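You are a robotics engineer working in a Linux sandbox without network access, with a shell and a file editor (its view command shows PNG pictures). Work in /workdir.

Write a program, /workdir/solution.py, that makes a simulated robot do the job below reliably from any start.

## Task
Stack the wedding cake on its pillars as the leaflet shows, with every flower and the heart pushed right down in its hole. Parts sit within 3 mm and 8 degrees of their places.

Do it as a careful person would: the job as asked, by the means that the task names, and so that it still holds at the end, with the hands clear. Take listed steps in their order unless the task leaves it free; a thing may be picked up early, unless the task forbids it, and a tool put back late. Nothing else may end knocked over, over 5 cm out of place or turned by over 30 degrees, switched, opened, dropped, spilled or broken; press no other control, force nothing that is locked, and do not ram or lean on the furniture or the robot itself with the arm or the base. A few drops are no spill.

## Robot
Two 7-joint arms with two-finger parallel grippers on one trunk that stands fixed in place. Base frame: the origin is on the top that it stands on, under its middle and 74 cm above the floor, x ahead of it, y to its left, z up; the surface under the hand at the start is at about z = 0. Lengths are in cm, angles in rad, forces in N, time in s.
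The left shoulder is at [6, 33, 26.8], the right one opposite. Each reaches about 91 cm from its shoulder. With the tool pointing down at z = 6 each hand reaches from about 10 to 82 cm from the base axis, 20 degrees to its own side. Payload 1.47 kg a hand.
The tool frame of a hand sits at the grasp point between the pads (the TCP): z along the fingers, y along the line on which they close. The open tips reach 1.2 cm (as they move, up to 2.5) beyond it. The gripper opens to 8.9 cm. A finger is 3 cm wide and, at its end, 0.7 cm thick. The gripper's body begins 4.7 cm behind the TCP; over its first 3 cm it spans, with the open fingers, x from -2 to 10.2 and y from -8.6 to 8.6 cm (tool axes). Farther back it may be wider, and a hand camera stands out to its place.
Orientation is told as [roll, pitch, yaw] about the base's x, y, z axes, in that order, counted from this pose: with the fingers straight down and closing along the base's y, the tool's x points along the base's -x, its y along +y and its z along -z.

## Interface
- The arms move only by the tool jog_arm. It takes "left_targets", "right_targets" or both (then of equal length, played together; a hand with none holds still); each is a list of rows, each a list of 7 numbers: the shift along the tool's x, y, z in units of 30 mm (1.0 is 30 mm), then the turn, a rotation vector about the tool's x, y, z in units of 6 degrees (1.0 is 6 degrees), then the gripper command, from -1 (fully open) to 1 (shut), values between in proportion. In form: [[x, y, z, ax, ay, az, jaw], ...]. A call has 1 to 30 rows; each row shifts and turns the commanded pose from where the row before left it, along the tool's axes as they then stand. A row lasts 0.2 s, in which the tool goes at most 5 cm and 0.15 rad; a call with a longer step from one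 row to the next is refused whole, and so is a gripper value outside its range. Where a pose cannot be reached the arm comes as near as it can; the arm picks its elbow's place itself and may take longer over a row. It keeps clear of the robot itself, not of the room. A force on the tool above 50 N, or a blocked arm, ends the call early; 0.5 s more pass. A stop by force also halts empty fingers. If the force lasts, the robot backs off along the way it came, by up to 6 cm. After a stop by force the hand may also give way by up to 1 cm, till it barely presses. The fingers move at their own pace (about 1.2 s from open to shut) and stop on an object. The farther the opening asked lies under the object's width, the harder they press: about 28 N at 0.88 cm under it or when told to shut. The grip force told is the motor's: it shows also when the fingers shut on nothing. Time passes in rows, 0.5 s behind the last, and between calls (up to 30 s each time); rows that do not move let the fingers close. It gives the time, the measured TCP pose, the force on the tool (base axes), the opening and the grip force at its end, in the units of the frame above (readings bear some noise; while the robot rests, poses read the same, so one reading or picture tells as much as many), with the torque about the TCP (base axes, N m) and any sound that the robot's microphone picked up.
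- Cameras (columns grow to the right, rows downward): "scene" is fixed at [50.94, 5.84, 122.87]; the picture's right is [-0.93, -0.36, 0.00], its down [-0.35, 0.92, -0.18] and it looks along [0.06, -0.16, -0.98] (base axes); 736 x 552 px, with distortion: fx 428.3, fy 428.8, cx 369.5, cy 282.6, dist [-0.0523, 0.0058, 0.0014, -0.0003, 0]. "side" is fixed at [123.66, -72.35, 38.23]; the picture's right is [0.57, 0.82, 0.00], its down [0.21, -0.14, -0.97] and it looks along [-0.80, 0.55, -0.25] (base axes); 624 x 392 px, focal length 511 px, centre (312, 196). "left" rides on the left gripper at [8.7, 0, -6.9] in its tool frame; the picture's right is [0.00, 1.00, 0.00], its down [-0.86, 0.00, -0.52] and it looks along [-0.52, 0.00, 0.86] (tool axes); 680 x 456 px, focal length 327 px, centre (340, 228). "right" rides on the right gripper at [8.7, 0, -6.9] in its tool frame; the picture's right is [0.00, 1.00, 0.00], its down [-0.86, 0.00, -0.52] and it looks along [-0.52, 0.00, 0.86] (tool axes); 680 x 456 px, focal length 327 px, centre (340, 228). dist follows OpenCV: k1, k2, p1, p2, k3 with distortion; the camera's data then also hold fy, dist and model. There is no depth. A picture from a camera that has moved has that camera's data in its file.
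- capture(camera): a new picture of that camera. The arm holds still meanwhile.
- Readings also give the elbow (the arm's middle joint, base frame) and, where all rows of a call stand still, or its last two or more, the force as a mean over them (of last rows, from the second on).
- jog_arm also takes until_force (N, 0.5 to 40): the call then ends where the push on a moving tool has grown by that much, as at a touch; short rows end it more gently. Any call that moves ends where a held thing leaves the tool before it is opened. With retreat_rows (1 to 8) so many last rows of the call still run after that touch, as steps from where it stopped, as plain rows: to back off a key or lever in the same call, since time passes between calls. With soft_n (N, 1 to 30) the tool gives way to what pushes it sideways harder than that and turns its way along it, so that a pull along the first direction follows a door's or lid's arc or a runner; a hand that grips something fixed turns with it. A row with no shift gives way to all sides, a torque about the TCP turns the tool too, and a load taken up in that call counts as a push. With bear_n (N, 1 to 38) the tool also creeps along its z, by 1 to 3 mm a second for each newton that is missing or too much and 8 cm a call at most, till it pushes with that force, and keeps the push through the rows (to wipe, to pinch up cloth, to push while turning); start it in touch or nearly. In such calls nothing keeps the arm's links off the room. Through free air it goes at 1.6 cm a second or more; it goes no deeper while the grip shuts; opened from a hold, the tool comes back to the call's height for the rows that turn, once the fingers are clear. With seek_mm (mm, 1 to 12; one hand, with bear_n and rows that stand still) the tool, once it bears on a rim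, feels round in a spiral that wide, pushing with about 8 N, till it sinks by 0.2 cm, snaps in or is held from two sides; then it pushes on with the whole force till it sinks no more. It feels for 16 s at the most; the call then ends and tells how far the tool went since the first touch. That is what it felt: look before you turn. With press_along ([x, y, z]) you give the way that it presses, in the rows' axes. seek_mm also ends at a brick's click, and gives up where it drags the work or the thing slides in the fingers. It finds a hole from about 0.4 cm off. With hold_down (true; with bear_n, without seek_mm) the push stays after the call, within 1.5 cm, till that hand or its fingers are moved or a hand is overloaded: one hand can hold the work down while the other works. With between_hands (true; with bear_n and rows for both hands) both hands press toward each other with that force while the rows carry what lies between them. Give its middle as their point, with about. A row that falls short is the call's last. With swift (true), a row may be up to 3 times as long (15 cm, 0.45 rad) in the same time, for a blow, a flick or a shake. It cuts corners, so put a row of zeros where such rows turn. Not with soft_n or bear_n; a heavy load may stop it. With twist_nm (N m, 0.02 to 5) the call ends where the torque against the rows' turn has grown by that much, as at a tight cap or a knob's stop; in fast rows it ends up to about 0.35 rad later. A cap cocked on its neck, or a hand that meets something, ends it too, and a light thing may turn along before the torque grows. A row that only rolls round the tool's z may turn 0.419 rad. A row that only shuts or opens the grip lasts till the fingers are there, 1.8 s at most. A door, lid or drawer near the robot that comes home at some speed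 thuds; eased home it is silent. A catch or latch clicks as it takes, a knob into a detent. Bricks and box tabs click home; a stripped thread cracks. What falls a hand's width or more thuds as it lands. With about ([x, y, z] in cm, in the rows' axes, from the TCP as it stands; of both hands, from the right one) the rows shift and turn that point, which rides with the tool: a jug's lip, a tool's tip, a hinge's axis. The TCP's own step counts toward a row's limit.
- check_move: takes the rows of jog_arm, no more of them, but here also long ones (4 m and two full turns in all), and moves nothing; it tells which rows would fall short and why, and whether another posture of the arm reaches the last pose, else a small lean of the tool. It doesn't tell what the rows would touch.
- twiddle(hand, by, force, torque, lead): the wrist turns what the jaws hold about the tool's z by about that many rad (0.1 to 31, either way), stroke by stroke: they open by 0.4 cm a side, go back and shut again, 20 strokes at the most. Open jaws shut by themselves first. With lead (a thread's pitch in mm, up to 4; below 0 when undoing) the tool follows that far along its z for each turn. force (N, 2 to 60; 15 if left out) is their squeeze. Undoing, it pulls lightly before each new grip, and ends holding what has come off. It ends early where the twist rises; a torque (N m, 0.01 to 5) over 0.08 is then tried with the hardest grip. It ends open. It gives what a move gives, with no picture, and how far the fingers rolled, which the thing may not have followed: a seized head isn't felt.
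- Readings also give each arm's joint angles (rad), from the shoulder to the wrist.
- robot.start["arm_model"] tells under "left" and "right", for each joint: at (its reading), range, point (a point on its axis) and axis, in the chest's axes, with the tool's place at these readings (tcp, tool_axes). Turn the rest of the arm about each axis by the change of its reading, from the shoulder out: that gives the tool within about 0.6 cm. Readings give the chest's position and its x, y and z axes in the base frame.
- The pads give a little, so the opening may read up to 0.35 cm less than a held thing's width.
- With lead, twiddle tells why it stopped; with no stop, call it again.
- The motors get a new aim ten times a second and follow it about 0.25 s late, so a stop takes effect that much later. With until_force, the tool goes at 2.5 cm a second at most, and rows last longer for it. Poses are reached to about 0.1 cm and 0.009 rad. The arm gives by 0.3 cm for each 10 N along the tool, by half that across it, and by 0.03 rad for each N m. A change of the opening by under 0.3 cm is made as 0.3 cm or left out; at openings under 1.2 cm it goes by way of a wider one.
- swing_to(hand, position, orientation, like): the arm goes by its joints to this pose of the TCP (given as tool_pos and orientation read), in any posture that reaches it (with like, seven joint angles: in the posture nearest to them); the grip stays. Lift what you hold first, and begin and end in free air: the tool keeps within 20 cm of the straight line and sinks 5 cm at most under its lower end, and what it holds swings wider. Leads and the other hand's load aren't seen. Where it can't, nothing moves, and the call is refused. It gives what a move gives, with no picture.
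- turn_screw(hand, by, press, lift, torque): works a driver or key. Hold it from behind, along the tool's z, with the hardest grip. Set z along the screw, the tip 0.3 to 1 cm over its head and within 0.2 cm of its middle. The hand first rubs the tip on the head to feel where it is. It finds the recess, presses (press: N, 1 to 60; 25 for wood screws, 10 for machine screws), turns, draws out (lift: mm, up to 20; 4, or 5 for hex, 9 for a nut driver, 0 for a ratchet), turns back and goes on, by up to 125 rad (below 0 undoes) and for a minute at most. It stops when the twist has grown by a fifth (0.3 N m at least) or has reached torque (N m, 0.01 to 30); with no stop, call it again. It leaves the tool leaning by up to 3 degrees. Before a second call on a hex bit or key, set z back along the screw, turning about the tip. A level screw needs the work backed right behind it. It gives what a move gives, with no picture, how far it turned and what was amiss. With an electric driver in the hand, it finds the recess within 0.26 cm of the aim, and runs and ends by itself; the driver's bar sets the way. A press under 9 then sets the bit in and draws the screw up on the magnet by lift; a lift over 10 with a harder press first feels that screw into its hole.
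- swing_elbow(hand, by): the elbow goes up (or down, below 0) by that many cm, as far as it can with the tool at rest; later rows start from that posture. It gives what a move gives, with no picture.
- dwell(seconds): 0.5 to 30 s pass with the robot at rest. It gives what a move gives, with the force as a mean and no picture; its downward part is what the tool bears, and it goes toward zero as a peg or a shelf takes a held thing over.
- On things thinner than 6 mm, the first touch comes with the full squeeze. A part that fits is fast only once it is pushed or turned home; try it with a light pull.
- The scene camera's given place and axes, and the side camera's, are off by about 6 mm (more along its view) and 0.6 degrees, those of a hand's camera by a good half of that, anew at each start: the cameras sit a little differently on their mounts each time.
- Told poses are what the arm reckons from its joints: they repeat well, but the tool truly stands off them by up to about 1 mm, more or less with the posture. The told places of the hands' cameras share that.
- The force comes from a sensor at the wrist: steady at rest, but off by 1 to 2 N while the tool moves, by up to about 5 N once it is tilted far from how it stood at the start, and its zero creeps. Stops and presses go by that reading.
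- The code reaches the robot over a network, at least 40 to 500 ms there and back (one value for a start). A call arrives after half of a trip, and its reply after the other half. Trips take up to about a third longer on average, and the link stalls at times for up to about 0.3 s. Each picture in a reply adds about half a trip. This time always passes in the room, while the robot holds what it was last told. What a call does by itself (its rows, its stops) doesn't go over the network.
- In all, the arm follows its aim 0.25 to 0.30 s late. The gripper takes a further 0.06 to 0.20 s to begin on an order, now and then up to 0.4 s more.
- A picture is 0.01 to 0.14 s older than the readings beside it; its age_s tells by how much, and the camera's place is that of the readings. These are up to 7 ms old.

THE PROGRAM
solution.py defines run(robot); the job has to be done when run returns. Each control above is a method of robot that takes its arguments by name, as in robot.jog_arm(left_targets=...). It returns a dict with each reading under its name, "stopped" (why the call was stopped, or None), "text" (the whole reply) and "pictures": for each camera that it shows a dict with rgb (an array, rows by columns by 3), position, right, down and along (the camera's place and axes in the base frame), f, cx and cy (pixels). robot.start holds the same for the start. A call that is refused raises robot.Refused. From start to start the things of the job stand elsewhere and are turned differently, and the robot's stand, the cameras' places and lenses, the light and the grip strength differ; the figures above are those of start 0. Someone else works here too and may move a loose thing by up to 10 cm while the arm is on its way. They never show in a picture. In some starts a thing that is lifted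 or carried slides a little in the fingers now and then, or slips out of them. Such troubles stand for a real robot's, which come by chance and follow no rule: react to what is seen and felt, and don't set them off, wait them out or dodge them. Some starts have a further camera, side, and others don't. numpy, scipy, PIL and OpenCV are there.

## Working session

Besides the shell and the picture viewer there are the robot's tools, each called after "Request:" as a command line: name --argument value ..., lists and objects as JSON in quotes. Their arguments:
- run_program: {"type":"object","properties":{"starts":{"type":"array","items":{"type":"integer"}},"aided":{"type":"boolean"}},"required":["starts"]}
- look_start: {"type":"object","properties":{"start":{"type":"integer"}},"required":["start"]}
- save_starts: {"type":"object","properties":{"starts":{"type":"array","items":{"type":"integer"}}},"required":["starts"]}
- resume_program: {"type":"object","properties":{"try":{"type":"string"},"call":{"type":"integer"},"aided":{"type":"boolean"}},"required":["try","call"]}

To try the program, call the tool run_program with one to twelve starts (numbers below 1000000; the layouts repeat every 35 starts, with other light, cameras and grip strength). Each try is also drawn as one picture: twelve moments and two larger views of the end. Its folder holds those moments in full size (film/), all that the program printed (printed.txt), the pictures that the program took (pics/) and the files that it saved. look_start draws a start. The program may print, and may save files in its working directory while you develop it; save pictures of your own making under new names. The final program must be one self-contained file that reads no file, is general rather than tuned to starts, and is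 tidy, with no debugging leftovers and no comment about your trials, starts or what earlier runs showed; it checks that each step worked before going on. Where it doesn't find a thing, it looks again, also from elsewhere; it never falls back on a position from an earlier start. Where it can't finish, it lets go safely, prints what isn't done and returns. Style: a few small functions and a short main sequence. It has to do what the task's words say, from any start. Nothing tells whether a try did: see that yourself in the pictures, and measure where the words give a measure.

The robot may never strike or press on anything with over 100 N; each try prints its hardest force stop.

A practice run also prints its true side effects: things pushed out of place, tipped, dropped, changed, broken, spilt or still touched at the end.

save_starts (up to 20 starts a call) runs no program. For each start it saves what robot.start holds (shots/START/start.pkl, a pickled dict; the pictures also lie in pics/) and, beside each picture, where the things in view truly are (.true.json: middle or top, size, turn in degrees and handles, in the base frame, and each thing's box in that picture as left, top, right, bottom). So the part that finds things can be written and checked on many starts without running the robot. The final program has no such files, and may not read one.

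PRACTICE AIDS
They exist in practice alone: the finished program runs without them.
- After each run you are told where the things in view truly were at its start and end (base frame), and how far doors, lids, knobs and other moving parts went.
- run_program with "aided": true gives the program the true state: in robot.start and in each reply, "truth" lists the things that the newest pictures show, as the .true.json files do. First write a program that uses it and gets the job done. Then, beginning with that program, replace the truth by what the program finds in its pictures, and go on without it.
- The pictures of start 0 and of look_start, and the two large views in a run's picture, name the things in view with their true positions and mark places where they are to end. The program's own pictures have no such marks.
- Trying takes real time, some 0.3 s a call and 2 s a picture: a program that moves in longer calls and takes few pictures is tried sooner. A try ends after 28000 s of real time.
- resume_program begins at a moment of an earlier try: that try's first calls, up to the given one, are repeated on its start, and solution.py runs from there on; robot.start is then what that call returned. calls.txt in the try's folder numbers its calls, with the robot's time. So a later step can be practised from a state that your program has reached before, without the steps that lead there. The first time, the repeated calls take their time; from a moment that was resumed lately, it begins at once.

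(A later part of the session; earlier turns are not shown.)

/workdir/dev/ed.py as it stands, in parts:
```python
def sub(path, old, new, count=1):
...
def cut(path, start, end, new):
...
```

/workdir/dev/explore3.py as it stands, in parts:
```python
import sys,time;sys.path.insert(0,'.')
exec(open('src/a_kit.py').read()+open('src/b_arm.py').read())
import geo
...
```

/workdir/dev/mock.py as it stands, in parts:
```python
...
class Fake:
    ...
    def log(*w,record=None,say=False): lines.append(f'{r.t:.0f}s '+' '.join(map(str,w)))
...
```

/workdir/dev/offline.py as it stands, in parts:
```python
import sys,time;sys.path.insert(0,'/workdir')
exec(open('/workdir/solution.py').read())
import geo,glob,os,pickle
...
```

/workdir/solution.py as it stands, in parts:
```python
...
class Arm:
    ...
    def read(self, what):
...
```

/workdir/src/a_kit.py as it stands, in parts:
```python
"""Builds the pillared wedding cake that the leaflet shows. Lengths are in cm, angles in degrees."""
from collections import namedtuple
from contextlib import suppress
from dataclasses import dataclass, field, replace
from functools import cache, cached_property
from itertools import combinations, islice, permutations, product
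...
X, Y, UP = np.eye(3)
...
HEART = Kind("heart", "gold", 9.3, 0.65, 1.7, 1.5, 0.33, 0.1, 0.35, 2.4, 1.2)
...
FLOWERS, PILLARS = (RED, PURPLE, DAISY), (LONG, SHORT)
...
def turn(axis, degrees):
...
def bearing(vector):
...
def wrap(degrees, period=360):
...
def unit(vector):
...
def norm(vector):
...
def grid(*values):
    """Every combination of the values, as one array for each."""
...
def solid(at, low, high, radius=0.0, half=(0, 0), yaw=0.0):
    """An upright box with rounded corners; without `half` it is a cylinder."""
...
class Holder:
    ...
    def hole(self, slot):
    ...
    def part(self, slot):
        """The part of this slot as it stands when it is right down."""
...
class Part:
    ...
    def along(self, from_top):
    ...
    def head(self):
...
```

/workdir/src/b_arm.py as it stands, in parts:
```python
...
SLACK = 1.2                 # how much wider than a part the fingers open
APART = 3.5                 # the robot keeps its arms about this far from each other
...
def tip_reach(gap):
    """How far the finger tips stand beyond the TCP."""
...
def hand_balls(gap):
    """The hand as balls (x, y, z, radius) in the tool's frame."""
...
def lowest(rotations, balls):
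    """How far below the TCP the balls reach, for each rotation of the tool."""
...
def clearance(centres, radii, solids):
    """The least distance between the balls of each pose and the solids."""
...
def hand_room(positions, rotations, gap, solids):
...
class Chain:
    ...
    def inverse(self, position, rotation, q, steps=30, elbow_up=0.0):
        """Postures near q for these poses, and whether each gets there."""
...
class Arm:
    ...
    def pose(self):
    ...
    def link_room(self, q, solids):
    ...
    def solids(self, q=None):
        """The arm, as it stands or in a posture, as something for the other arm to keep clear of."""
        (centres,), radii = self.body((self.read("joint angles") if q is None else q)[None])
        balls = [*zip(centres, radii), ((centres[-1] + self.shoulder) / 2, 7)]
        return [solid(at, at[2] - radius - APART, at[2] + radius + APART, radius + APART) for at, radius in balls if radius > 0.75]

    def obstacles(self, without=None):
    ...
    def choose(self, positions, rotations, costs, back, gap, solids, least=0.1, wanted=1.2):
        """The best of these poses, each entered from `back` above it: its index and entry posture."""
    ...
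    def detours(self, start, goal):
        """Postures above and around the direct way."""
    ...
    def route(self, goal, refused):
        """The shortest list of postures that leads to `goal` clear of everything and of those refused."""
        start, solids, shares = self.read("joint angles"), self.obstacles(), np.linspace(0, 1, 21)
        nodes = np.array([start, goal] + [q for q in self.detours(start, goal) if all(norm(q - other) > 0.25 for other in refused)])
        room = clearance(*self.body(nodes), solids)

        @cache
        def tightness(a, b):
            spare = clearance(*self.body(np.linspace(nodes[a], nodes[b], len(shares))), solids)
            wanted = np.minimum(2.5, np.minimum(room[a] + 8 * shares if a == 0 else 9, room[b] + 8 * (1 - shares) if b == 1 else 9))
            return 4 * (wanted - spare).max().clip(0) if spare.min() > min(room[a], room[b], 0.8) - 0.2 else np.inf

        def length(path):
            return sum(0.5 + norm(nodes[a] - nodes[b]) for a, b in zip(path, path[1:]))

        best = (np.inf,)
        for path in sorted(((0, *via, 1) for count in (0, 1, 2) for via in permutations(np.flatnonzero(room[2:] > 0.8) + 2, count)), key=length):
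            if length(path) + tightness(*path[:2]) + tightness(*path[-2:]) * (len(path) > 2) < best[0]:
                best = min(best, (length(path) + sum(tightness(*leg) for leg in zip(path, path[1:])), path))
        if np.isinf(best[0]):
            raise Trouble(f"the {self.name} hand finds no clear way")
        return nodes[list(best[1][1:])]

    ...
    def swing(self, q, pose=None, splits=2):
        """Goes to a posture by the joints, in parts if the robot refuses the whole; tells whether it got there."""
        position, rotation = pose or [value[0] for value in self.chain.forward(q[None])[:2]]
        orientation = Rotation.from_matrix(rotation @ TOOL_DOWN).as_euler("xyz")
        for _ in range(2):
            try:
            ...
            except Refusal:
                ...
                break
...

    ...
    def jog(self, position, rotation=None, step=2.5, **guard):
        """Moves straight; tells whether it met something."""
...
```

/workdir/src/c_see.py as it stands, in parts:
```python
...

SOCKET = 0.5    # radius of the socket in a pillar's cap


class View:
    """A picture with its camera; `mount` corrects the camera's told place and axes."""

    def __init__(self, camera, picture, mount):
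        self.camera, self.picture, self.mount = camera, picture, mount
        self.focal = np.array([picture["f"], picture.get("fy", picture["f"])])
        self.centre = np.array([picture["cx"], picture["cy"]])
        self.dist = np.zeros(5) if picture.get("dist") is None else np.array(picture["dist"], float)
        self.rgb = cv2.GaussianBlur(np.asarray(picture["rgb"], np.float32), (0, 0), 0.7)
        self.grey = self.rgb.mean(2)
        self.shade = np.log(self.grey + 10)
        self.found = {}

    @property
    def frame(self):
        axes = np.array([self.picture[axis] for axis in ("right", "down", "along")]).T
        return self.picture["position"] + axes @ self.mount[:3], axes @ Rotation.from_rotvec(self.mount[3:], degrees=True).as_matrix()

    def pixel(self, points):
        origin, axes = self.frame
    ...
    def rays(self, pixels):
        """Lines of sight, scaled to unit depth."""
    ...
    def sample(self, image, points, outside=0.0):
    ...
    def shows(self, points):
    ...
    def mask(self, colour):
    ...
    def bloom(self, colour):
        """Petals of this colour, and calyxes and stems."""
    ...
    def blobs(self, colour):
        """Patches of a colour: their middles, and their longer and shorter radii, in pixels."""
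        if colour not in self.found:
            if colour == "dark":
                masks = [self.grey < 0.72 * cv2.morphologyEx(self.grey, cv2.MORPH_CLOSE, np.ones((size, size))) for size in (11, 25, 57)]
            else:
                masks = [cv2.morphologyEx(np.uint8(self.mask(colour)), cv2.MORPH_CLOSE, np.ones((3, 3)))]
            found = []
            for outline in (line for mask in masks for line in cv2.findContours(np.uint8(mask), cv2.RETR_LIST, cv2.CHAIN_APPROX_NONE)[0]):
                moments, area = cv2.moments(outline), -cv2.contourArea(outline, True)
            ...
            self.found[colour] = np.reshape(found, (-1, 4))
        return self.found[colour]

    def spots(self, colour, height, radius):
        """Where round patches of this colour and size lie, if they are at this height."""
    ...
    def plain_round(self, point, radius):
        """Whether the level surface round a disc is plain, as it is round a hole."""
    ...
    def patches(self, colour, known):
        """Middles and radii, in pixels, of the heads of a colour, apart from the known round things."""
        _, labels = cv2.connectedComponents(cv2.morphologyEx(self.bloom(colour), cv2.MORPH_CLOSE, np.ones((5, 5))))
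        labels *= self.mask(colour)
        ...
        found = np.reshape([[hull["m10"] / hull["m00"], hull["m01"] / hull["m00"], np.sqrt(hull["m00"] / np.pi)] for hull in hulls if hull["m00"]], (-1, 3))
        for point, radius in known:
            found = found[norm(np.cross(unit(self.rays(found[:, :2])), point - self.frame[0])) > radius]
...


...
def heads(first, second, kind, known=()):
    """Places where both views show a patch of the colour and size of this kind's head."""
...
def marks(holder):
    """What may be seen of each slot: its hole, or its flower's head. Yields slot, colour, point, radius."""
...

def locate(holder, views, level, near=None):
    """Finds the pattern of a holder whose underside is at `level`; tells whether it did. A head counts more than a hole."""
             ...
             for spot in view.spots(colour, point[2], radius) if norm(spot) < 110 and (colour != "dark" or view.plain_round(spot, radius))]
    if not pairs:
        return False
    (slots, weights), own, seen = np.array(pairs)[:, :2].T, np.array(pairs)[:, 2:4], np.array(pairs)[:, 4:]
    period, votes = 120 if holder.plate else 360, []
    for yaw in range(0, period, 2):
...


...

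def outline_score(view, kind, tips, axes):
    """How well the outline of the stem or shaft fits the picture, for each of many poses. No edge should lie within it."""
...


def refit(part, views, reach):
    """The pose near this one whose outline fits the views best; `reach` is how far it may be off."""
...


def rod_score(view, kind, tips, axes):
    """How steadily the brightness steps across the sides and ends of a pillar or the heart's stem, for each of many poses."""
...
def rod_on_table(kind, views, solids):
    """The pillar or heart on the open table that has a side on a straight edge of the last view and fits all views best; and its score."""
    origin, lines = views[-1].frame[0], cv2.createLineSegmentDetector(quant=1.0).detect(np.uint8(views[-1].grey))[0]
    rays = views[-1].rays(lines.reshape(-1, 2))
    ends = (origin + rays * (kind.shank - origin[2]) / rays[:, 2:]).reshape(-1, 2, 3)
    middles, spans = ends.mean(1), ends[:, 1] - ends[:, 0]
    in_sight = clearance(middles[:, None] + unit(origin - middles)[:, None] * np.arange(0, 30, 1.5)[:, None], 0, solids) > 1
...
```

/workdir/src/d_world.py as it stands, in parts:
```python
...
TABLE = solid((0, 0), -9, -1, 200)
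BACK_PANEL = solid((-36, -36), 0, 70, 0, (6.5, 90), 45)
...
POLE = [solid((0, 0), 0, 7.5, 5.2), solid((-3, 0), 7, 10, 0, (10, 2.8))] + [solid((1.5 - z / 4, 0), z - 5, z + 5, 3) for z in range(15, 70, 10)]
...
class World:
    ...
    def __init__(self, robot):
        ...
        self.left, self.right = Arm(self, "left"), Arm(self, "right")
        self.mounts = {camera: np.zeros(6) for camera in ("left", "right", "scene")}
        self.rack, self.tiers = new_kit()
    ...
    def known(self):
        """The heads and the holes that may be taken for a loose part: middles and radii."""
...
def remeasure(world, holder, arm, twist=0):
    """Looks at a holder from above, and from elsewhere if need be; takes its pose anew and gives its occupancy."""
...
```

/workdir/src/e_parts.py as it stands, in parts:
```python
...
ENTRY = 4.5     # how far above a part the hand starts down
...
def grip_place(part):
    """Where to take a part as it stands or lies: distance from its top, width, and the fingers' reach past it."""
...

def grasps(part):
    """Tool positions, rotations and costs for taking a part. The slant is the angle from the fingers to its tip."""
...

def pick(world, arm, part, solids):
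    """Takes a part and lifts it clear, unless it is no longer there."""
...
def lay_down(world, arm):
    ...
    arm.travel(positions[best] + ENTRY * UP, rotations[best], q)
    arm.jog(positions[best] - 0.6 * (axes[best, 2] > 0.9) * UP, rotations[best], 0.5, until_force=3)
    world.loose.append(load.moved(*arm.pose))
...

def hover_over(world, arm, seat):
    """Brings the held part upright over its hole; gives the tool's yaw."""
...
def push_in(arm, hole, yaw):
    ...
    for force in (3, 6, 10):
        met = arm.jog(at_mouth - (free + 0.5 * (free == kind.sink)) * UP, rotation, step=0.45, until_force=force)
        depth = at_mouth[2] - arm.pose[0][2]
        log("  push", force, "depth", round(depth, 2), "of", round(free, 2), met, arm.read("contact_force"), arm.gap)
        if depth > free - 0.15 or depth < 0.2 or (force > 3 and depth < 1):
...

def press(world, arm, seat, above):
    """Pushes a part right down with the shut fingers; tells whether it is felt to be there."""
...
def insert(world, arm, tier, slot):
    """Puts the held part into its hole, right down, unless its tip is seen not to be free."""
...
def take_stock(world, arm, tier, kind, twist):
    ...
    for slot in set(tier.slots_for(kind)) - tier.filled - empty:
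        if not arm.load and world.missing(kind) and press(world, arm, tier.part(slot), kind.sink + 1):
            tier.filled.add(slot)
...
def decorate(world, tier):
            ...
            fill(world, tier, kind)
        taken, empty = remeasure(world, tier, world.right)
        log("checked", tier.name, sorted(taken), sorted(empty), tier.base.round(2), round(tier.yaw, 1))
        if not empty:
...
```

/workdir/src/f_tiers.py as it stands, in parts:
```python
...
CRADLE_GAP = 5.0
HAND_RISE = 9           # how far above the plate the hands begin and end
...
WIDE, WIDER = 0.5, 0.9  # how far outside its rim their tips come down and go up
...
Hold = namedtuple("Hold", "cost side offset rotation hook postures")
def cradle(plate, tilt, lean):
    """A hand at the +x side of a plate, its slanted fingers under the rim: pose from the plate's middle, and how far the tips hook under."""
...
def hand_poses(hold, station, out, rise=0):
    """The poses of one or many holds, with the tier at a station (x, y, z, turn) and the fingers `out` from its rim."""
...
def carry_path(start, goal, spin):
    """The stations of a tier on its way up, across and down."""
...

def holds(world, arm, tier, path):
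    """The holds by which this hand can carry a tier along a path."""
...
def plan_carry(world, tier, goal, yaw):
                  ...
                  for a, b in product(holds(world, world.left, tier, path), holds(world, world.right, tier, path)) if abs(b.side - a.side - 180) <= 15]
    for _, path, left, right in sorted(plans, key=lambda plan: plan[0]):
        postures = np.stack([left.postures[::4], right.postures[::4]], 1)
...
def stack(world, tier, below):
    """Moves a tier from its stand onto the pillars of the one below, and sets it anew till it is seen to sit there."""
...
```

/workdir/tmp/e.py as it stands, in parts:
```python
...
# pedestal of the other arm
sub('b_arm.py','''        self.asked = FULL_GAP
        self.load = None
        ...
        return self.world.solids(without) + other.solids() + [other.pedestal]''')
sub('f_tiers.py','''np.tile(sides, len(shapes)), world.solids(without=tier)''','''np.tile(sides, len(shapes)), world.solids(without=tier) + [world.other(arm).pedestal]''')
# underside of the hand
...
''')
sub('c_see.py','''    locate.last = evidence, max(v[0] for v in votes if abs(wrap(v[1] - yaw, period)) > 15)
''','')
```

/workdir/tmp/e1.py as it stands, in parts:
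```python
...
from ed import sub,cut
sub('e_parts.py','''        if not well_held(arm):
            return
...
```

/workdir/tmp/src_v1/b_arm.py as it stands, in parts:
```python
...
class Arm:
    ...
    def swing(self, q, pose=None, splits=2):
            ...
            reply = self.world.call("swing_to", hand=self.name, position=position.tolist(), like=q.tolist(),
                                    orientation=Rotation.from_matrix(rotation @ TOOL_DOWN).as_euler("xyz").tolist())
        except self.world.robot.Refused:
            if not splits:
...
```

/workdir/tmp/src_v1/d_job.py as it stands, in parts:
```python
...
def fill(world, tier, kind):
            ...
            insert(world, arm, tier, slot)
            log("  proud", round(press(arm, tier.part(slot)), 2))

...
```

View /workdir/tmp/m.png

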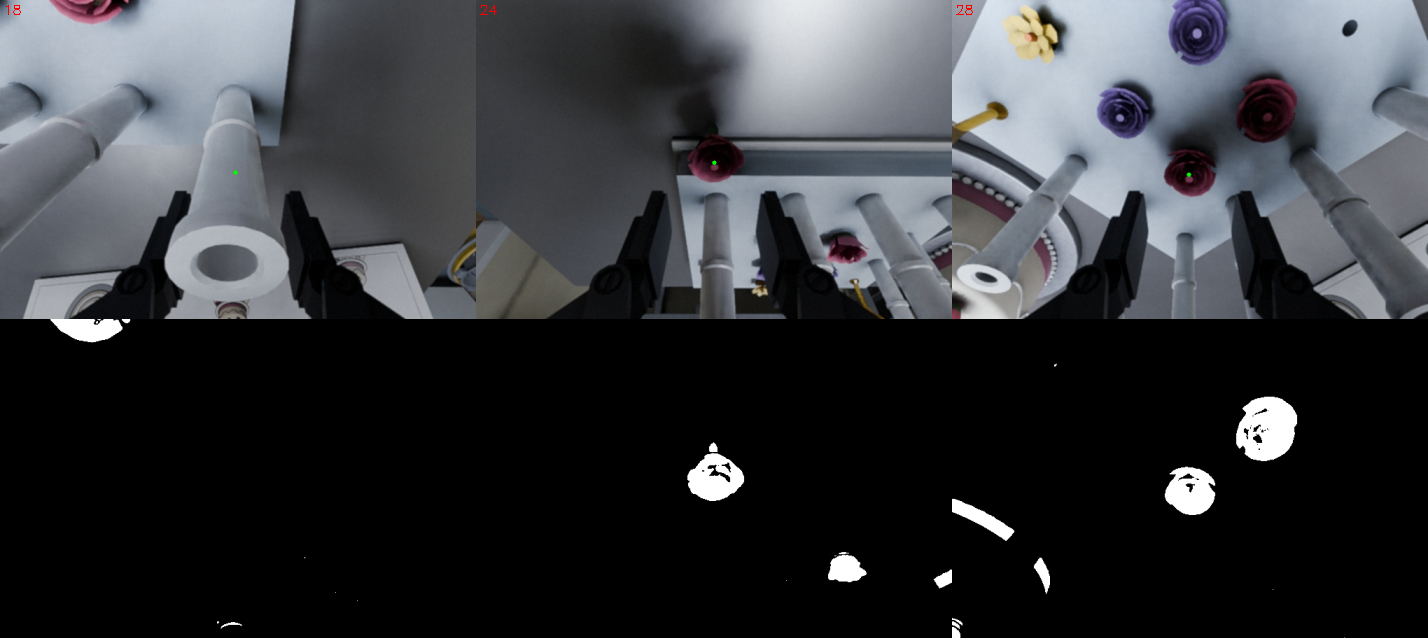

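```bash
cd /workdir && cat > dev/release.py <<'E'
import ast,glob,re,sys
text=''.join(open(f).read().rstrip('\n')+'\n\n\n' for f in sorted(glob.glob('/workdir/src/[a-g]_*.py')))
lines=text.split('\n');drop=set()
for node in ast.walk(ast.parse(text)):
    if isinstance(node,ast.Expr) and isinstance(node.value,ast.Call) and getattr(node.value.func,'id',None)=='log':
        drop|=set(range(node.lineno-1,node.end_lineno))
out='\n'.join(l for i,l in enumerate(lines) if i not in drop and not l.endswith('# DEV'))
out=re.sub(r'\n{4,}','\n\n\n',out).rstrip('\n')+'\n'
open(sys.argv[1] if len(sys.argv)>1 else '/workdir/solution.py','w').write(out)
tree=ast.parse(out)
loads={n.id for n in ast.walk(tree) if isinstance(n,ast.Name) and isinstance(n.ctx,ast.Load)}|{n.attr for n in ast.walk(tree) if isinstance(n,ast.Attribute) and isinstance(n.ctx,ast.Load)}
for n in ast.walk(tree):
    if isinstance(n,(ast.FunctionDef,ast.ClassDef)) and n.name not in loads and not n.name.startswith('__'): print('unused def',n.name)
    if isinstance(n,(ast.Import,ast.ImportFrom)):
        for a in n.names:
            if (a.asname or a.name) not in loads: print('unused import',a.name)
    if isinstance(n,ast.FunctionDef):
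        used={m.id for m in ast.walk(n) if isinstance(m,ast.Name) and isinstance(m.ctx,ast.Load)}
        for m in ast.walk(n):
            if isinstance(m,ast.Name) and isinstance(m.ctx,ast.Store) and m.id not in used and m.id!='_': print('unused var',n.name,m.id)
        for a in n.args.args:
            if a.arg not in used and a.arg!='self': print('unused arg',n.name,a.arg)
        if n.end_lineno-n.lineno>=22: print('long',n.name,n.end_lineno-n.lineno+1)
for n in tree.body:
    if isinstance(n,ast.Assign):
        for m in ast.walk(n.targets[0]):
            if isinstance(m,ast.Name) and m.id not in loads: print('unused const',m.id)
L=out.split('\n');print(len(L),'lines; over 130:',sum(len(l)>130 for l in L),'over 140:',sum(len(l)>140 for l in L),'max',max(map(len,L)),'| log' ,'log' in loads-{'log'} , re.findall(r'(?<![\w.])(?:log|dump)\(',out))
E
python3 dev/release.py tmp/release.py; awk 'length>130{print NR": "$0}' tmp/release.py
```

```text
long locate 23
long outline_score 24
long grasps 26
long pick 23
unused arg hover_over world
unused var push_in met
unused arg press world
unused var decorate taken
long holds 27
unused def run
1517 lines; over 130: 44 over 140: 22 max 163 | log False []
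291:         cost = np.abs(q[:, 2]) + 0.2 * np.abs(q[:, 4]) + (np.abs(q[:, 6]) - 1.8).clip(0) + (np.abs(q[:, 3] - 1.75) - 1.05).clip(0) * (1 + 4 * (q[:, 3] > 2))
344:         return [solid(at, at[2] - radius - APART, at[2] + radius + APART, radius + APART) for at, radius in balls if radius > 0.75]
356:             room = np.min([hand_room(positions[batch] + rise * UP, rotations[batch], gap, solids) for rise in {0, back / 3, back}], 0)
362:                 total = np.where(reached & (links > 0), costs[batch] + awkward + 2 * (wanted - np.minimum(room, links)).clip(0), np.inf)
380:         nodes = np.array([start, goal] + [q for q in self.detours(start, goal) if all(norm(q - other) > 0.25 for other in refused)])
386:             wanted = np.minimum(2.5, np.minimum(room[a] + 8 * shares if a == 0 else 9, room[b] + 8 * (1 - shares) if b == 1 else 9))
393:         for path in sorted(((0, *via, 1) for count in (0, 1, 2) for via in permutations(np.flatnonzero(room[2:] > 0.8) + 2, count)), key=length):
419:                 stopped = self.move("swing_to", hand=self.name, position=position.tolist(), orientation=orientation.tolist(), like=q.tolist())
507:         return self.picture["position"] + axes @ self.mount[:3], axes @ Rotation.from_rotvec(self.mount[3:], degrees=True).as_matrix()
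562:                 masks = [self.grey < 0.72 * cv2.morphologyEx(self.grey, cv2.MORPH_CLOSE, np.ones((size, size))) for size in (11, 25, 57)]
566:             for outline in (line for mask in masks for line in cv2.findContours(np.uint8(mask), cv2.RETR_LIST, cv2.CHAIN_APPROX_NONE)[0]):
611:         inside, outside = (map_coordinates(self.shade, (self.pixel(point + r * spokes) + shifts[:, None]).T[::-1], order=1, mode="nearest")
630:             return rod_score(self, part.kind, part.tip + np.outer([-0.2, 0, 0.2], np.cross(part.axis, UP)), np.tile(part.axis, (3, 1))).max() > 0.1
641:         hulls = [cv2.moments(cv2.convexHull(cv2.findNonZero(np.uint8(labels == label)))) for label in np.flatnonzero(np.bincount(labels.ravel()) > 12) if label]
642:         found = np.reshape([[hull["m10"] / hull["m00"], hull["m01"] / hull["m00"], np.sqrt(hull["m00"] / np.pi)] for hull in hulls if hull["m00"]], (-1, 3))
650:     a, b, start, base = unit(first.rays(first_pixels)), unit(second.rays(second_pixels)), first.frame[0], second.frame[0] - first.frame[0]
661:     sizes = np.array([pairs[:, k, 2] * ((points - view.frame[0]) @ view.frame[1][:, 2]) / view.focal[0] for k, view in enumerate((first, second))])
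671:     green = sum(np.sqrt(view.sample(cv2.dilate(view.greenness, np.ones((3, 3))), stems).mean(1)) for view in views) * (stems[:, -1, 2] > -0.5)
685:     (here, looks), (there, others) = (cv2.SIFT_create(contrastThreshold=0.015).detectAndCompute(np.uint8(view.grey), None) for view in (first, second))
706:     pairs = [(slot, 1.1 if colour == "dark" else 1.5, *point[:2], *spot[:2]) for view in views for slot, colour, point, radius in marks(model)
707:              for spot in view.spots(colour, point[2], radius) if norm(spot) < 110 and (colour != "dark" or view.plain_round(spot, radius))]
722:     fit = least_squares(lambda v: (own[agree] @ turn(UP, v[2])[:2, :2].T + v[:2] - seen[agree]).ravel(), [*seen[agree].mean(0), yaw])
772:     edges = [(middles + sign * radii[:, None] * side[:, None], sign * side[:, None]) for sign in (-1, 1)] + [(end[:, None], forward[:, None])]
782:     rough = 0 if kind in FLOWERS else np.sqrt(np.abs(np.diff(view.sample(view.shade, middles + within), axis=0)).max(0).clip(0, 0.5) + 0.01).mean(1)
812:     steps = [view.sample(view.shade, points - 0.15 * outward) - view.sample(view.shade, points + 0.15 * outward) for points, outward in edges]
815:         return (np.sqrt(one * other) + 0.3 * tip) * view.sample(np.float32(view.mask(kind.colour)), tips - (kind.length - kind.head) * axes)
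820:     """The pillar or heart on the open table that has a side on a straight edge of the last view and fits all views best; and its score."""
842: POLE = [solid((0, 0), 0, 7.5, 5.2), solid((-3, 0), 7, 10, 0, (10, 2.8))] + [solid((1.5 - z / 4, 0), z - 5, z + 5, 3) for z in range(15, 70, 10)]
854:         self.fixed = [TABLE, BACK_PANEL, *POLE] + [solid(arm.shoulder, 0, arm.shoulder[2] + 5, 5.5) for arm in (self.left, self.right)]
882:         return [(holder.part(slot).head, 2.3 if kind is HEART else 1.0) if slot in holder.filled else (holder.hole(slot), kind.hole)
932:     for arm, sights in ((world.left, ((bottom, 0), (middle, 60), (middle, -60), (top, 0))), (world.right, ((bottom, -70), (bottom, 70), (rack, 0)))):
979:             if resting and clearance(head[None], 0, world.fixed[1:]) > 1 and all(norm(head - part.head) > 1.8 for part in world.loose):
991:         near = [head for pair in combinations(views, 2) for head in heads(*pair, kind, world.known()) if norm(head - rough.head) < 2.2]
1041:     rotations = turn(UP, skew) @ turn(part.axis, roll) @ np.transpose([np.cross(across, part.axis), across, part.axis]) @ turn(Y, -slant)
1049:         costs = np.abs(slant) / (80 if kind in FLOWERS and not standing else 10) + 2 * unseen + 3.5 * useless + (at + overhang + kind.sink - kind.length).clip(0)
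1051:     costs += np.abs(offset) * (2.5 if standing else 0.5) + 3 * (1 - share) + 3 * np.abs(rotations[:, 2, 1]) + np.abs(wrap(bearing(rotations[:, :, 1]) - 270)) / 360
1098:     known = [holder.hole(slot)[:2] for holder in (world.rack, *world.tiers) for slot in range(len(holder.slots))] + [arm.shoulder[:2]]
1114:     costs = np.select([(axes[:, 2] < 0.26) & (axes[:, 2] > -0.5), axes[:, 2] > 0.998], [6 * np.abs(axes[:, 2] + 0.1) + (inward / 90) ** 2, 8], np.inf)
1115:     best, q = arm.choose(positions, rotations, costs + height - rest + place / 4, ENTRY, arm.gap + SLACK, arm.obstacles(), wanted=2)
1202:     best, q = arm.choose(np.tile(top, (len(yaws), 1)), rotations, np.abs(wrap(yaws - bearing(arm.pose[1][:, 1]) + 90)) / 90, above, 0.3, solids)
1307:     """A hand at the +x side of a plate, its slanted fingers under the rim: pose from the plate's middle, and how far the tips hook under."""
1329:     return np.concatenate([np.linspace(a, b, count, endpoint=False) for a, b, count in zip(corners, corners[1:], (5, 12, 1))] + [corners[3:]])
1349:     for station, out, rise in [(station, 0, 0) for station in path] + [(path[-1], WIDER, HAND_RISE * share) for share in (0, 0.5, 1)]:
1367:                   for a, b in product(holds(world, world.left, tier, path), holds(world, world.right, tier, path)) if abs(b.side - a.side - 180) <= 15]
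```

```bash
cd /workdir && cp solution.py tmp/old_solution.py && cp -r src tmp/src_027 && python3 dev/mock.py 15 > tmp/mock_old15.txt && cat > tmp/e2.py <<'E'
import sys;sys.path.insert(0,'dev')
from ed import sub,cut
sub('a_kit.py','''"""Builds the pillared wedding cake that the leaflet shows. Lengths are in cm, angles in degrees."""''','''"""Builds the pillared wedding cake that the leaflet shows.

The right hand sets in each flower, each pillar and the heart while the left hand's camera watches from the side;
both hands carry the tiers by their plates. Lengths are in cm and angles in degrees, but for joint angles (q, in rad).
"""''')
# arm
sub('b_arm.py','''        cost = np.abs(q[:, 2]) + 0.2 * np.abs(q[:, 4]) + (np.abs(q[:, 6]) - 1.8).clip(0) + (np.abs(q[:, 3] - 1.75) - 1.05).clip(0) * (1 + 4 * (q[:, 3] > 2))
''','''        elbow = (np.abs(q[:, 3] - 1.75) - 1.05).clip(0) * (1 + 4 * (q[:, 3] > 2))
        cost = np.abs(q[:, 2]) + 0.2 * np.abs(q[:, 4]) + (np.abs(q[:, 6]) - 1.8).clip(0) + elbow
''')
sub('b_arm.py','''        balls = [*zip(centres, radii), ((centres[-1] + self.shoulder) / 2, 7)]
        return [solid(at, at[2] - radius - APART, at[2] + radius + APART, radius + APART) for at, radius in balls if radius > 0.75]
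''','''        balls = [*zip(centres[radii > 0.75], radii[radii > 0.75] + APART), ((centres[-1] + self.shoulder) / 2, 7 + APART)]
        return [solid(at, at[2] - radius, at[2] + radius, radius) for at, radius in balls]
''')
sub('b_arm.py','''            room = np.min([hand_room(positions[batch] + rise * UP, rotations[batch], gap, solids) for rise in {0, back / 3, back}], 0)
''','''            room = np.min([hand_room(positions[batch] + up * UP, rotations[batch], gap, solids) for up in {0, back / 3, back}], 0)
''')
sub('b_arm.py','''                total = np.where(reached & (links > 0), costs[batch] + awkward + 2 * (wanted - np.minimum(room, links)).clip(0), np.inf)
''','''                cramped = 2 * (wanted - np.minimum(room, links)).clip(0)
                total = np.where(reached & (links > 0), costs[batch] + awkward + cramped, np.inf)
''')
sub('b_arm.py','''        nodes = np.array([start, goal] + [q for q in self.detours(start, goal) if all(norm(q - other) > 0.25 for other in refused)])
''','''        detours = [q for q in self.detours(start, goal) if all(norm(q - other) > 0.25 for other in refused)]
        nodes = np.array([start, goal, *detours])
''')
sub('b_arm.py','''            wanted = np.minimum(2.5, np.minimum(room[a] + 8 * shares if a == 0 else 9, room[b] + 8 * (1 - shares) if b == 1 else 9))
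''','''            leaving, arriving = room[a] + 8 * shares if a == 0 else 9, room[b] + 8 * (1 - shares) if b == 1 else 9
            wanted = np.minimum(2.5, np.minimum(leaving, arriving))
''')
sub('b_arm.py','''        best = (np.inf,)
        for path in sorted(((0, *via, 1) for count in (0, 1, 2) for via in permutations(np.flatnonzero(room[2:] > 0.8) + 2, count)), key=length):
''','''        best, free = (np.inf,), np.flatnonzero(room[2:] > 0.8) + 2
        for path in sorted(((0, *via, 1) for count in (0, 1, 2) for via in permutations(free, count)), key=length):
''')
sub('b_arm.py','''as_euler("xyz")
        for _ in range(2):''','''as_euler("xyz").tolist()
        for _ in range(2):''')
sub('b_arm.py','orientation=orientation.tolist(), like','orientation=orientation, like')
# pictures
sub('c_see.py','''        axes = np.array([self.picture[axis] for axis in ("right", "down", "along")]).T
        return self.picture["position"] + axes @ self.mount[:3], axes @ Rotation.from_rotvec(self.mount[3:], degrees=True).as_matrix()
''','''        axes = np.array([self.picture[axis] for axis in ("right", "down", "along")]).T
        askew = Rotation.from_rotvec(self.mount[3:], degrees=True).as_matrix()
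        return self.picture["position"] + axes @ self.mount[:3], axes @ askew
''')
sub('c_see.py','''SOCKET = 0.5    # radius of the socket in a pillar's cap

''','''SOCKET = 0.5    # radius of the socket in a pillar's cap


def closed(image, size):
    """The image with its dark gaps of up to this size filled in."""
    return cv2.morphologyEx(image, cv2.MORPH_CLOSE, np.ones((size, size)))


def ellipses(mask):
    """The middles, and the longer and shorter radii, of the roundish patches in a mask."""
    for outline in cv2.findContours(np.uint8(mask), cv2.RETR_LIST, cv2.CHAIN_APPROX_NONE)[0]:
        moments, area = cv2.moments(outline), -cv2.contourArea(outline, True)
        if area > 2:
            spread = np.linalg.eigvalsh([[moments["mu20"], moments["mu11"]], [moments["mu11"], moments["mu02"]]])
            radii = 2 * np.sqrt(spread[::-1].clip(0) / area)
            if area > 0.8 * np.pi * radii.prod():
                yield moments["m10"] / area, moments["m01"] / area, *(radii + 0.5)

''')
cut('c_see.py','        if colour not in self.found:','        return self.found[colour]','''        if colour not in self.found:
            if colour == "dark":
                masks = [self.grey < 0.72 * closed(self.grey, size) for size in (11, 25, 57)]
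            else:
                masks = [closed(np.uint8(self.mask(colour)), 3)]
            self.found[colour] = np.reshape([blob for mask in masks for blob in ellipses(mask)], (-1, 4))
''')
sub('c_see.py','''        inside, outside = (map_coordinates(self.shade, (self.pixel(point + r * spokes) + shifts[:, None]).T[::-1], order=1, mode="nearest")
                           for r in (0.6 * radius, radius + 0.25))
''','''        circles = [self.pixel(point + out * spokes) + shifts[:, None] for out in (0.6 * radius, radius + 0.25)]
        inside, outside = (map_coordinates(self.shade, circle.T[::-1], order=1, mode="nearest") for circle in circles)
''')
sub('c_see.py','''            return rod_score(self, part.kind, part.tip + np.outer([-0.2, 0, 0.2], np.cross(part.axis, UP)), np.tile(part.axis, (3, 1))).max() > 0.1
''','''            tips = part.tip + np.outer([-0.2, 0, 0.2], np.cross(part.axis, UP))
            return rod_score(self, part.kind, tips, np.tile(part.axis, (3, 1))).max() > 0.1
''')
cut('c_see.py','        _, labels = cv2.connectedComponents','        for point, radius in known','''        labels = cv2.connectedComponents(closed(self.bloom(colour), 5))[1] * self.mask(colour)
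        large = [label for label in np.flatnonzero(np.bincount(labels.ravel()) > 12) if label]
        hulls = [cv2.moments(cv2.convexHull(cv2.findNonZero(np.uint8(labels == label)))) for label in large]
        area, column, row = np.reshape([[hull["m00"], hull["m10"], hull["m01"]] for hull in hulls if hull["m00"]], (-1, 3)).T
        found = np.c_[column / area, row / area, np.sqrt(area / np.pi)]
''')
sub('c_see.py','''    a, b, start, base = unit(first.rays(first_pixels)), unit(second.rays(second_pixels)), first.frame[0], second.frame[0] - first.frame[0]
    normal = np.cross(a, b)
''','''    a, b = unit(first.rays(first_pixels)), unit(second.rays(second_pixels))
    start, base, normal = first.frame[0], second.frame[0] - first.frame[0], np.cross(a, b)
''')
sub('c_see.py','''    sizes = np.array([pairs[:, k, 2] * ((points - view.frame[0]) @ view.frame[1][:, 2]) / view.focal[0] for k, view in enumerate((first, second))])
    sizes /= 1.8 if kind is HEART else kind.width / 2
''','''    scales = [(points - view.frame[0]) @ view.frame[1][:, 2] / view.focal[0] for view in (first, second)]
    sizes = pairs[:, :, 2].T * scales / (kind.width / 2)
''')
sub('c_see.py','''    green = sum(np.sqrt(view.sample(cv2.dilate(view.greenness, np.ones((3, 3))), stems).mean(1)) for view in views) * (stems[:, -1, 2] > -0.5)
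''','''    green = sum(np.sqrt(view.sample(cv2.dilate(view.greenness, np.ones((3, 3))), stems).mean(1)) for view in views)
    green *= stems[:, -1, 2] > -0.5
''')
sub('c_see.py','''    (here, looks), (there, others) = (cv2.SIFT_create(contrastThreshold=0.015).detectAndCompute(np.uint8(view.grey), None) for view in (first, second))
''','''    sift = cv2.SIFT_create(contrastThreshold=0.015)
    (here, looks), (there, others) = (sift.detectAndCompute(np.uint8(view.grey), None) for view in (first, second))
''')
cut('c_see.py','def locate(','    if not pairs:','''def matches(holder, views):
    """Each mark with each spot that might be it: slot, weight, x, y of the mark, x, y of the spot. A head weighs more."""
    for view, (slot, colour, point, radius) in product(views, marks(holder)):
        for spot in view.spots(colour, point[2], radius):
            if norm(spot) < 110 and (colour != "dark" or view.plain_round(spot, radius)):
                yield slot, 1.1 if colour == "dark" else 1.5, *point[:2], *spot[:2]


def locate(holder, views, level, near=None):
    """Finds the pattern of a holder whose underside is at `level`; tells whether it did."""
    pairs = np.array(list(matches(replace(holder, base=level * UP, yaw=0.0), views)))
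''')
sub('c_see.py','''    if not pairs:
        return False
    (slots, weights), own, seen = np.array(pairs)[:, :2].T, np.array(pairs)[:, 2:4], np.array(pairs)[:, 4:]
''','''    if not len(pairs):
        return False
    (slots, weights), own, seen = pairs[:, :2].T, pairs[:, 2:4], pairs[:, 4:]
''')
sub('c_see.py','''    fit = least_squares(lambda v: (own[agree] @ turn(UP, v[2])[:2, :2].T + v[:2] - seen[agree]).ravel(), [*seen[agree].mean(0), yaw])
''','''    own, seen = own[agree], seen[agree]
    fit = least_squares(lambda v: (own @ turn(UP, v[2])[:2, :2].T + v[:2] - seen).ravel(), [*seen.mean(0), yaw])
''')
cut('c_see.py','def outline_score(','def refit(','''def edge_score(view, kind, points, outward):
    """How clearly a part ends at these points: a flower by its green, others by any change of brightness or tint."""
    images = [view.greenness] if kind in FLOWERS else [view.shade, *view.tints]
    steps = np.stack([view.sample(image, points - outward) - view.sample(image, points + outward) for image in images], -1)
    return np.sqrt((steps[..., 0] if kind in FLOWERS else norm(steps)).clip(0, 0.5) + 0.01).mean(1)


def outline_score(view, kind, tips, axes):
    """How well the outline of the stem or shaft fits the picture, for each of many poses. No edge should lie within it."""
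    taper = 2.2 * kind.shank
    bare = kind.sink - 0.5 if kind in FLOWERS else kind.length - 4
    up = np.r_[np.linspace(0.25, 1, 4) * taper, np.linspace(taper, bare, 9)[1:]][:, None]
    radii, blur = np.interp(up, [0, taper], [kind.tip, kind.shank]), 1.3 * norm(tips[0] - view.frame[0]) / view.focal[0]
    tips, axes = tips[:, None], axes[:, None]
    sight, middles = unit(tips - view.frame[0]), tips - up * axes
    side = unit(np.cross(axes, sight))
    forward = np.cross(sight, side)
    one, other = (edge_score(view, kind, middles + radii * out, blur * out) for out in (side, -side))
    end = edge_score(view, kind, tips + kind.tip * np.abs((sight * axes).sum(2, keepdims=True)) * forward, blur * forward)
    score = np.sqrt(one * other) + 0.25 * end
    if kind not in FLOWERS:
        within = view.sample(view.shade, middles + np.multiply.outer(np.linspace(-1, 1, 6), (radii - 2 * blur).clip(0) * side))
        score -= 0.7 * np.sqrt(np.abs(np.diff(within, axis=0)).max(0).clip(0, 0.5) + 0.01).mean(1)
    return score


''')
sub('c_see.py','''    steps = [view.sample(view.shade, points - 0.15 * outward) - view.sample(view.shade, points + 0.15 * outward) for points, outward in edges]
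''','''    steps = [view.sample(view.shade, points - 0.15 * out) - view.sample(view.shade, points + 0.15 * out) for points, out in edges]
''')
sub('c_see.py','''        return (np.sqrt(one * other) + 0.3 * tip) * view.sample(np.float32(view.mask(kind.colour)), tips - (kind.length - kind.head) * axes)
''','''        golden = view.sample(np.float32(view.mask(kind.colour)), tips - (kind.length - kind.head) * axes)
        return (np.sqrt(one * other) + 0.3 * tip) * golden
''')
sub('c_see.py','''"""The pillar or heart on the open table that has a side on a straight edge of the last view and fits all views best; and its score."""''','''"""The likeliest pillar or heart on the open table with a side on a straight edge of the last view, and its score."""''')
sub('c_see.py','''    origin, lines = views[-1].frame[0], cv2.createLineSegmentDetector(quant=1.0).detect(np.uint8(views[-1].grey))[0]
    rays''','''    origin, lines = views[-1].frame[0], cv2.createLineSegmentDetector(quant=1.0).detect(np.uint8(views[-1].grey))[0]
    if lines is None:
        return None, 0
    rays''')
# world
sub('d_world.py','''POLE = [solid((0, 0), 0, 7.5, 5.2), solid((-3, 0), 7, 10, 0, (10, 2.8))] + [solid((1.5 - z / 4, 0), z - 5, z + 5, 3) for z in range(15, 70, 10)]
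''','''POLE = [solid((0, 0), 0, 7.5, 5.2), solid((-3, 0), 7, 10, 0, (10, 2.8)),
        *(solid((1.5 - z / 4, 0), z - 5, z + 5, 3) for z in range(15, 70, 10))]
''')
sub('d_world.py','''        self.mounts = {camera: np.zeros(6) for camera in ("left", "right", "scene")}''','''        self.mounts = {camera: np.zeros(6) for camera in ("left", "right")}''')
sub('d_world.py','''        self.fixed = [TABLE, BACK_PANEL, *POLE] + [solid(arm.shoulder, 0, arm.shoulder[2] + 5, 5.5) for arm in (self.left, self.right)]
''','''        columns = [solid(arm.shoulder, 0, arm.shoulder[2] + 5, 5.5) for arm in (self.left, self.right)]
        self.fixed = [TABLE, BACK_PANEL, *POLE, *columns]
''')
sub('d_world.py','''        return [(holder.part(slot).head, 2.3 if kind is HEART else 1.0) if slot in holder.filled else (holder.hole(slot), kind.hole)
''','''        return [(holder.part(slot).head, 2.3 if kind is HEART else 1) if slot in holder.filled else (holder.hole(slot), kind.hole)
''')
sub('d_world.py','''    for arm, sights in ((world.left, ((bottom, 0), (middle, 60), (middle, -60), (top, 0))), (world.right, ((bottom, -70), (bottom, 70), (rack, 0)))):
''','''    for arm, sights in ((world.left, ((bottom, 0), (middle, 60), (middle, -60), (top, 0))),
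                        (world.right, ((bottom, -70), (bottom, 70), (rack, 0)))):
''')
# parts
sub('e_parts.py','''            if resting and clearance(head[None], 0, world.fixed[1:]) > 1 and all(norm(head - part.head) > 1.8 for part in world.loose):
''','''            new = all(norm(head - part.head) > 1.8 for part in world.loose)
            if resting and new and clearance(head[None], 0, world.fixed[1:]) > 1:
''')
sub('e_parts.py','''        near = [head for pair in combinations(views, 2) for head in heads(*pair, kind, world.known()) if norm(head - rough.head) < 2.2]
''','''        near = [head for pair in combinations(views, 2) for head in heads(*pair, kind, world.known()) if norm(head - at) < 2.2]
''')
cut('e_parts.py','def grasps(','def pick(','''def grasp_options(part):
    """Rolls round the part, slants from the fingers to its tip, offsets along the pads, shares of the full bite, and skews."""
    if part.axis[2] < -0.8:
        return grid((0, 180) if part.kind is HEART else range(0, 360, 15), (0, -12, 12, -24), (0, -0.8, 0.8), [1], [0])
    if part.axis[2] > 0.5:
        return grid(range(0, 360, 15), np.r_[108:181:8, -108:-180:-8], (-0.8, 0.8), [1], [0])
    shares, skews = ((1, 0.75, 0.5, 0.35), (0, -22, 22, -40, 40)) if part.kind in FLOWERS else ((0.7, 0.5, 0.3, 0.1), [0])
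    return grid(np.r_[-24:25:6, 156:205:6], np.r_[-112:113:8, -90, 90], (0, -0.8, 0.8), shares, skews)


def grasp_costs(part, slant, offset, share, skew):
    """How ill each grasp suits what follows: putting the part in, or else laying it down for a better one."""
    kind, (at, _, bite), standing = part.kind, grip_place(part), part.axis[2] < -0.8
    sine, cosine = np.sin(np.radians(slant)), np.cos(np.radians(slant))
    if part.axis[2] > 0.5:
        costs = np.abs(np.abs(slant) - 116) / 20 + np.where(offset * sine < 0, 0, np.inf)
    else:
        covered = (at + share * bite * cosine + 1.5 * np.abs(sine) - offset * sine + kind.sink - kind.length).clip(0)
        unseen, useless = (slant < -18) & (slant > (-84 if kind in FLOWERS else -52)), (slant < -98) | (slant > 34)
        costs = np.abs(slant) / (80 if kind in FLOWERS and not standing else 10) + 2 * unseen + 3.5 * useless + covered
        costs = np.select([skew == 0, offset * sine > 0.4], [costs, np.abs(slant) / 80 + 7], np.inf)
    return costs + np.abs(offset) * (2.5 if standing else 0.5) + 3 * (1 - share)


def grasps(part):
    """Tool positions, rotations and costs for taking a part."""
    (at, width, bite), (roll, slant, offset, share, skew) = grip_place(part), grasp_options(part)
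    across = unit(part.face - part.axis * (part.face @ part.axis) if part.axis[2] < -0.8 else np.cross(part.axis, UP + 0.02 * X))
    lengthwise = np.transpose([np.cross(across, part.axis), across, part.axis])
    rotations = turn(UP, skew) @ turn(part.axis, roll) @ lengthwise @ turn(Y, -slant)
    positions = part.along(at) - np.einsum("nij,nj->ni", rotations, np.c_[offset, 0 * offset, tip_reach(width) - share * bite])
    unhandy = 3 * np.abs(rotations[:, 2, 1]) + np.abs(wrap(bearing(rotations[:, :, 1]) - 270)) / 360
    usable = (positions[:, 2] > lowest(rotations, hand_balls(width + SLACK)) + 0.2) & (rotations[:, 2, 2] < -0.2)
    return positions[usable], rotations[usable], (grasp_costs(part, slant, offset, share, skew) + unhandy)[usable]


''')
sub('e_parts.py','''    known = [holder.hole(slot)[:2] for holder in (world.rack, *world.tiers) for slot in range(len(holder.slots))] + [arm.shoulder[:2]]
''','''    known = [holder.hole(slot)[:2] for holder in world.holders for slot in range(len(holder.slots))] + [arm.shoulder[:2]]
''')
sub('e_parts.py','''    costs = np.select([(axes[:, 2] < 0.26) & (axes[:, 2] > -0.5), axes[:, 2] > 0.998], [6 * np.abs(axes[:, 2] + 0.1) + (inward / 90) ** 2, 8], np.inf)
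    best, q = arm.choose(positions, rotations, costs + height - rest + place / 4, ENTRY, arm.gap + SLACK, arm.obstacles(), wanted=2)
''','''    on_side, on_head = (axes[:, 2] < 0.26) & (axes[:, 2] > -0.5), axes[:, 2] > 0.998
    costs = np.select([on_side, on_head], [6 * np.abs(axes[:, 2] + 0.1) + (inward / 90) ** 2, 8], np.inf) + height - rest + place / 4
    best, q = arm.choose(positions, rotations, costs, ENTRY, arm.gap + SLACK, arm.obstacles(), wanted=2)
''')
sub('e_parts.py','0.6 * (axes[best, 2] > 0.9) * UP','0.6 * on_head[best] * UP')
sub('e_parts.py','''    best, q = arm.choose(np.tile(top, (len(yaws), 1)), rotations, np.abs(wrap(yaws - bearing(arm.pose[1][:, 1]) + 90)) / 90, above, 0.3, solids)
''','''    costs = np.abs(wrap(yaws - bearing(arm.pose[1][:, 1]) + 90)) / 90
    best, q = arm.choose(np.tile(top, (len(yaws), 1)), rotations, costs, above, 0.3, solids)
''')
sub('e_parts.py','def hover_over(world, arm, seat):','def hover_over(arm, seat):')
sub('e_parts.py','hover_over(world, arm, seat)','hover_over(arm, seat)')
sub('e_parts.py','def press(world, arm, seat, above):','def press(arm, seat, above):')
sub('e_parts.py','press(world, arm, seat,','press(arm, seat,')
sub('e_parts.py','press(world, arm, tier.part','press(arm, tier.part')
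sub('e_parts.py','        met = arm.jog(at_mouth -','        arm.jog(at_mouth -')
sub('e_parts.py','round(free, 2), met, arm','round(free, 2), bool(arm.world.state["stopped"]), arm')
sub('e_parts.py','''        taken, empty = remeasure(world, tier, world.right)
        log("checked", tier.name, sorted(taken), sorted(empty),''','''        _, empty = remeasure(world, tier, world.right)
        log("checked", tier.name, sorted(_), sorted(empty),''')
# tiers
sub('f_tiers.py','''    """A hand at the +x side of a plate, its slanted fingers under the rim: pose from the plate's middle, and how far the tips hook under."""''','''    """The pose of a hand at the +x side of a plate with its slanted fingers under the rim, and how far they hook under."""''')
sub('f_tiers.py','''    return np.concatenate([np.linspace(a, b, count, endpoint=False) for a, b, count in zip(corners, corners[1:], (5, 12, 1))] + [corners[3:]])
''','''    legs = [np.linspace(a, b, count, endpoint=False) for a, b, count in zip(corners, corners[1:], (5, 12, 1))]
    return np.concatenate([*legs, corners[3:]])
''')
cut('f_tiers.py','def holds(','    for _, path, left, right in sorted','''def cradles(tier, first_side):
    """The ways in which a hand may cradle a tier from this side of it, as one hold of arrays."""
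    options = []
    for tilt, lean in product((-14, -20, -26, 16, 20, 25), (-12, 0, 12)):
        (offset, rotation, hook), cost = cradle(tier.plate, tilt, lean), abs(lean) / 30 + abs(abs(tilt) - 22) / 20
        options += [(cost, side, turn(UP, side) @ offset, turn(UP, side) @ rotation, hook, 0)
                    for side in first_side + np.arange(0, 145, 5.0)]
    return Hold(*map(np.array, zip(*options)))


def follow(arm, hold, path):
    """For many holds: the postures from above the tier to above its goal, their awkwardness, and whether all are reached."""
    q, awkward = arm.chain.postures(*hand_poses(hold, path[0], WIDE), arm.side)
    entry, able = arm.chain.inverse(*hand_poses(hold, path[0], WIDE, HAND_RISE), q, 10)
    postures = [entry, q]
    for step in [(station, 0) for station in path] + [(path[-1], WIDER, HAND_RISE * share) for share in (0, 0.5, 1)]:
        q, reached = arm.chain.inverse(*hand_poses(hold, *step), q, 5)
        able &= reached & (np.abs(q - postures[-1]).max(1) < 0.7)
        postures.append(q)
    return np.stack(postures, 1), awkward, able


def holds(world, arm, tier, path):
    """The holds by which this hand can carry a tier along a path."""
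    every, solids = cradles(tier, 170 if arm is world.right else -10), world.solids(without=tier) + [world.other(arm).pedestal]
    room = np.min([hand_room(*hand_poses(every, path[k], out), CRADLE_GAP, solids)
                   for k, out in ((0, 0), (0, 0.7 * WIDE), (1, 0), (-1, 0), (-1, WIDER))], 0)
    if room.max() <= 0.2:
        return []
    roomy, room = Hold(*(column[room > 0.2] for column in every)), room[room > 0.2]
    passing = np.min([hand_room(*hand_poses(roomy, station, 0), CRADLE_GAP, solids) for station in path[2:-1]], 0)
    postures, awkward, able = follow(arm, roomy, path)
    links = np.min([arm.link_room(q, solids) for q in postures.swapaxes(0, 1)], 0)
    able &= (passing > 0.5) & (links > 1)
    strain = np.max([postures[..., 3] - 2.9, 0.9 - postures[..., 3], np.abs(postures[..., 4]) - 2.8], (0, 2)).clip(0)
    costs = np.where(able, roomy.cost + 1.5 * (2 - room).clip(0) + (6 - links).clip(0) + awkward / 2 + 6 * strain, np.inf)
    return [Hold(*row) for row in zip(*roomy._replace(cost=costs, postures=postures)) if np.isfinite(row[0])]


def plan_carry(world, tier, goal, yaw):
    """Paths for a tier, each with two holds that lie about opposite each other and keep the arms apart; the best first."""
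    plans, given, least = [], [], wrap(yaw - tier.yaw, 120)
    for spin in (least, least - 120 * np.sign(least)):
        path = carry_path(tier.base, goal, spin)
        for left, right in product(holds(world, world.left, tier, path), holds(world, world.right, tier, path)):
            if (askew := abs(right.side - left.side - 180)) <= 15:
                plans.append((left.cost + right.cost + askew / 10 + abs(spin) / 60, path, left, right))
''')
E
python3 tmp/e2.py && ./build.sh && python3 dev/release.py tmp/release.py; awk 'length>130{print NR": "$0}' tmp/release.py; python3 dev/mock.py 15 > tmp/mock_new15.txt; diff <(sed 's/^[0-9]*s //' tmp/mock_old15.txt) <(sed 's/^[0-9]*s //' tmp/mock_new15.txt) | head -20
```

```text
long pick 23
unused def run
long route 24
1574 lines; over 130: 2 over 140: 0 max 133 | log False []
427:                 stopped = self.move("swing_to", hand=self.name, position=position.tolist(), orientation=orientation, like=q.tolist())
1158:     costs = np.select([on_side, on_head], [6 * np.abs(axes[:, 2] + 0.1) + (inward / 90) ** 2, 8], np.inf) + height - rest + place / 4
```

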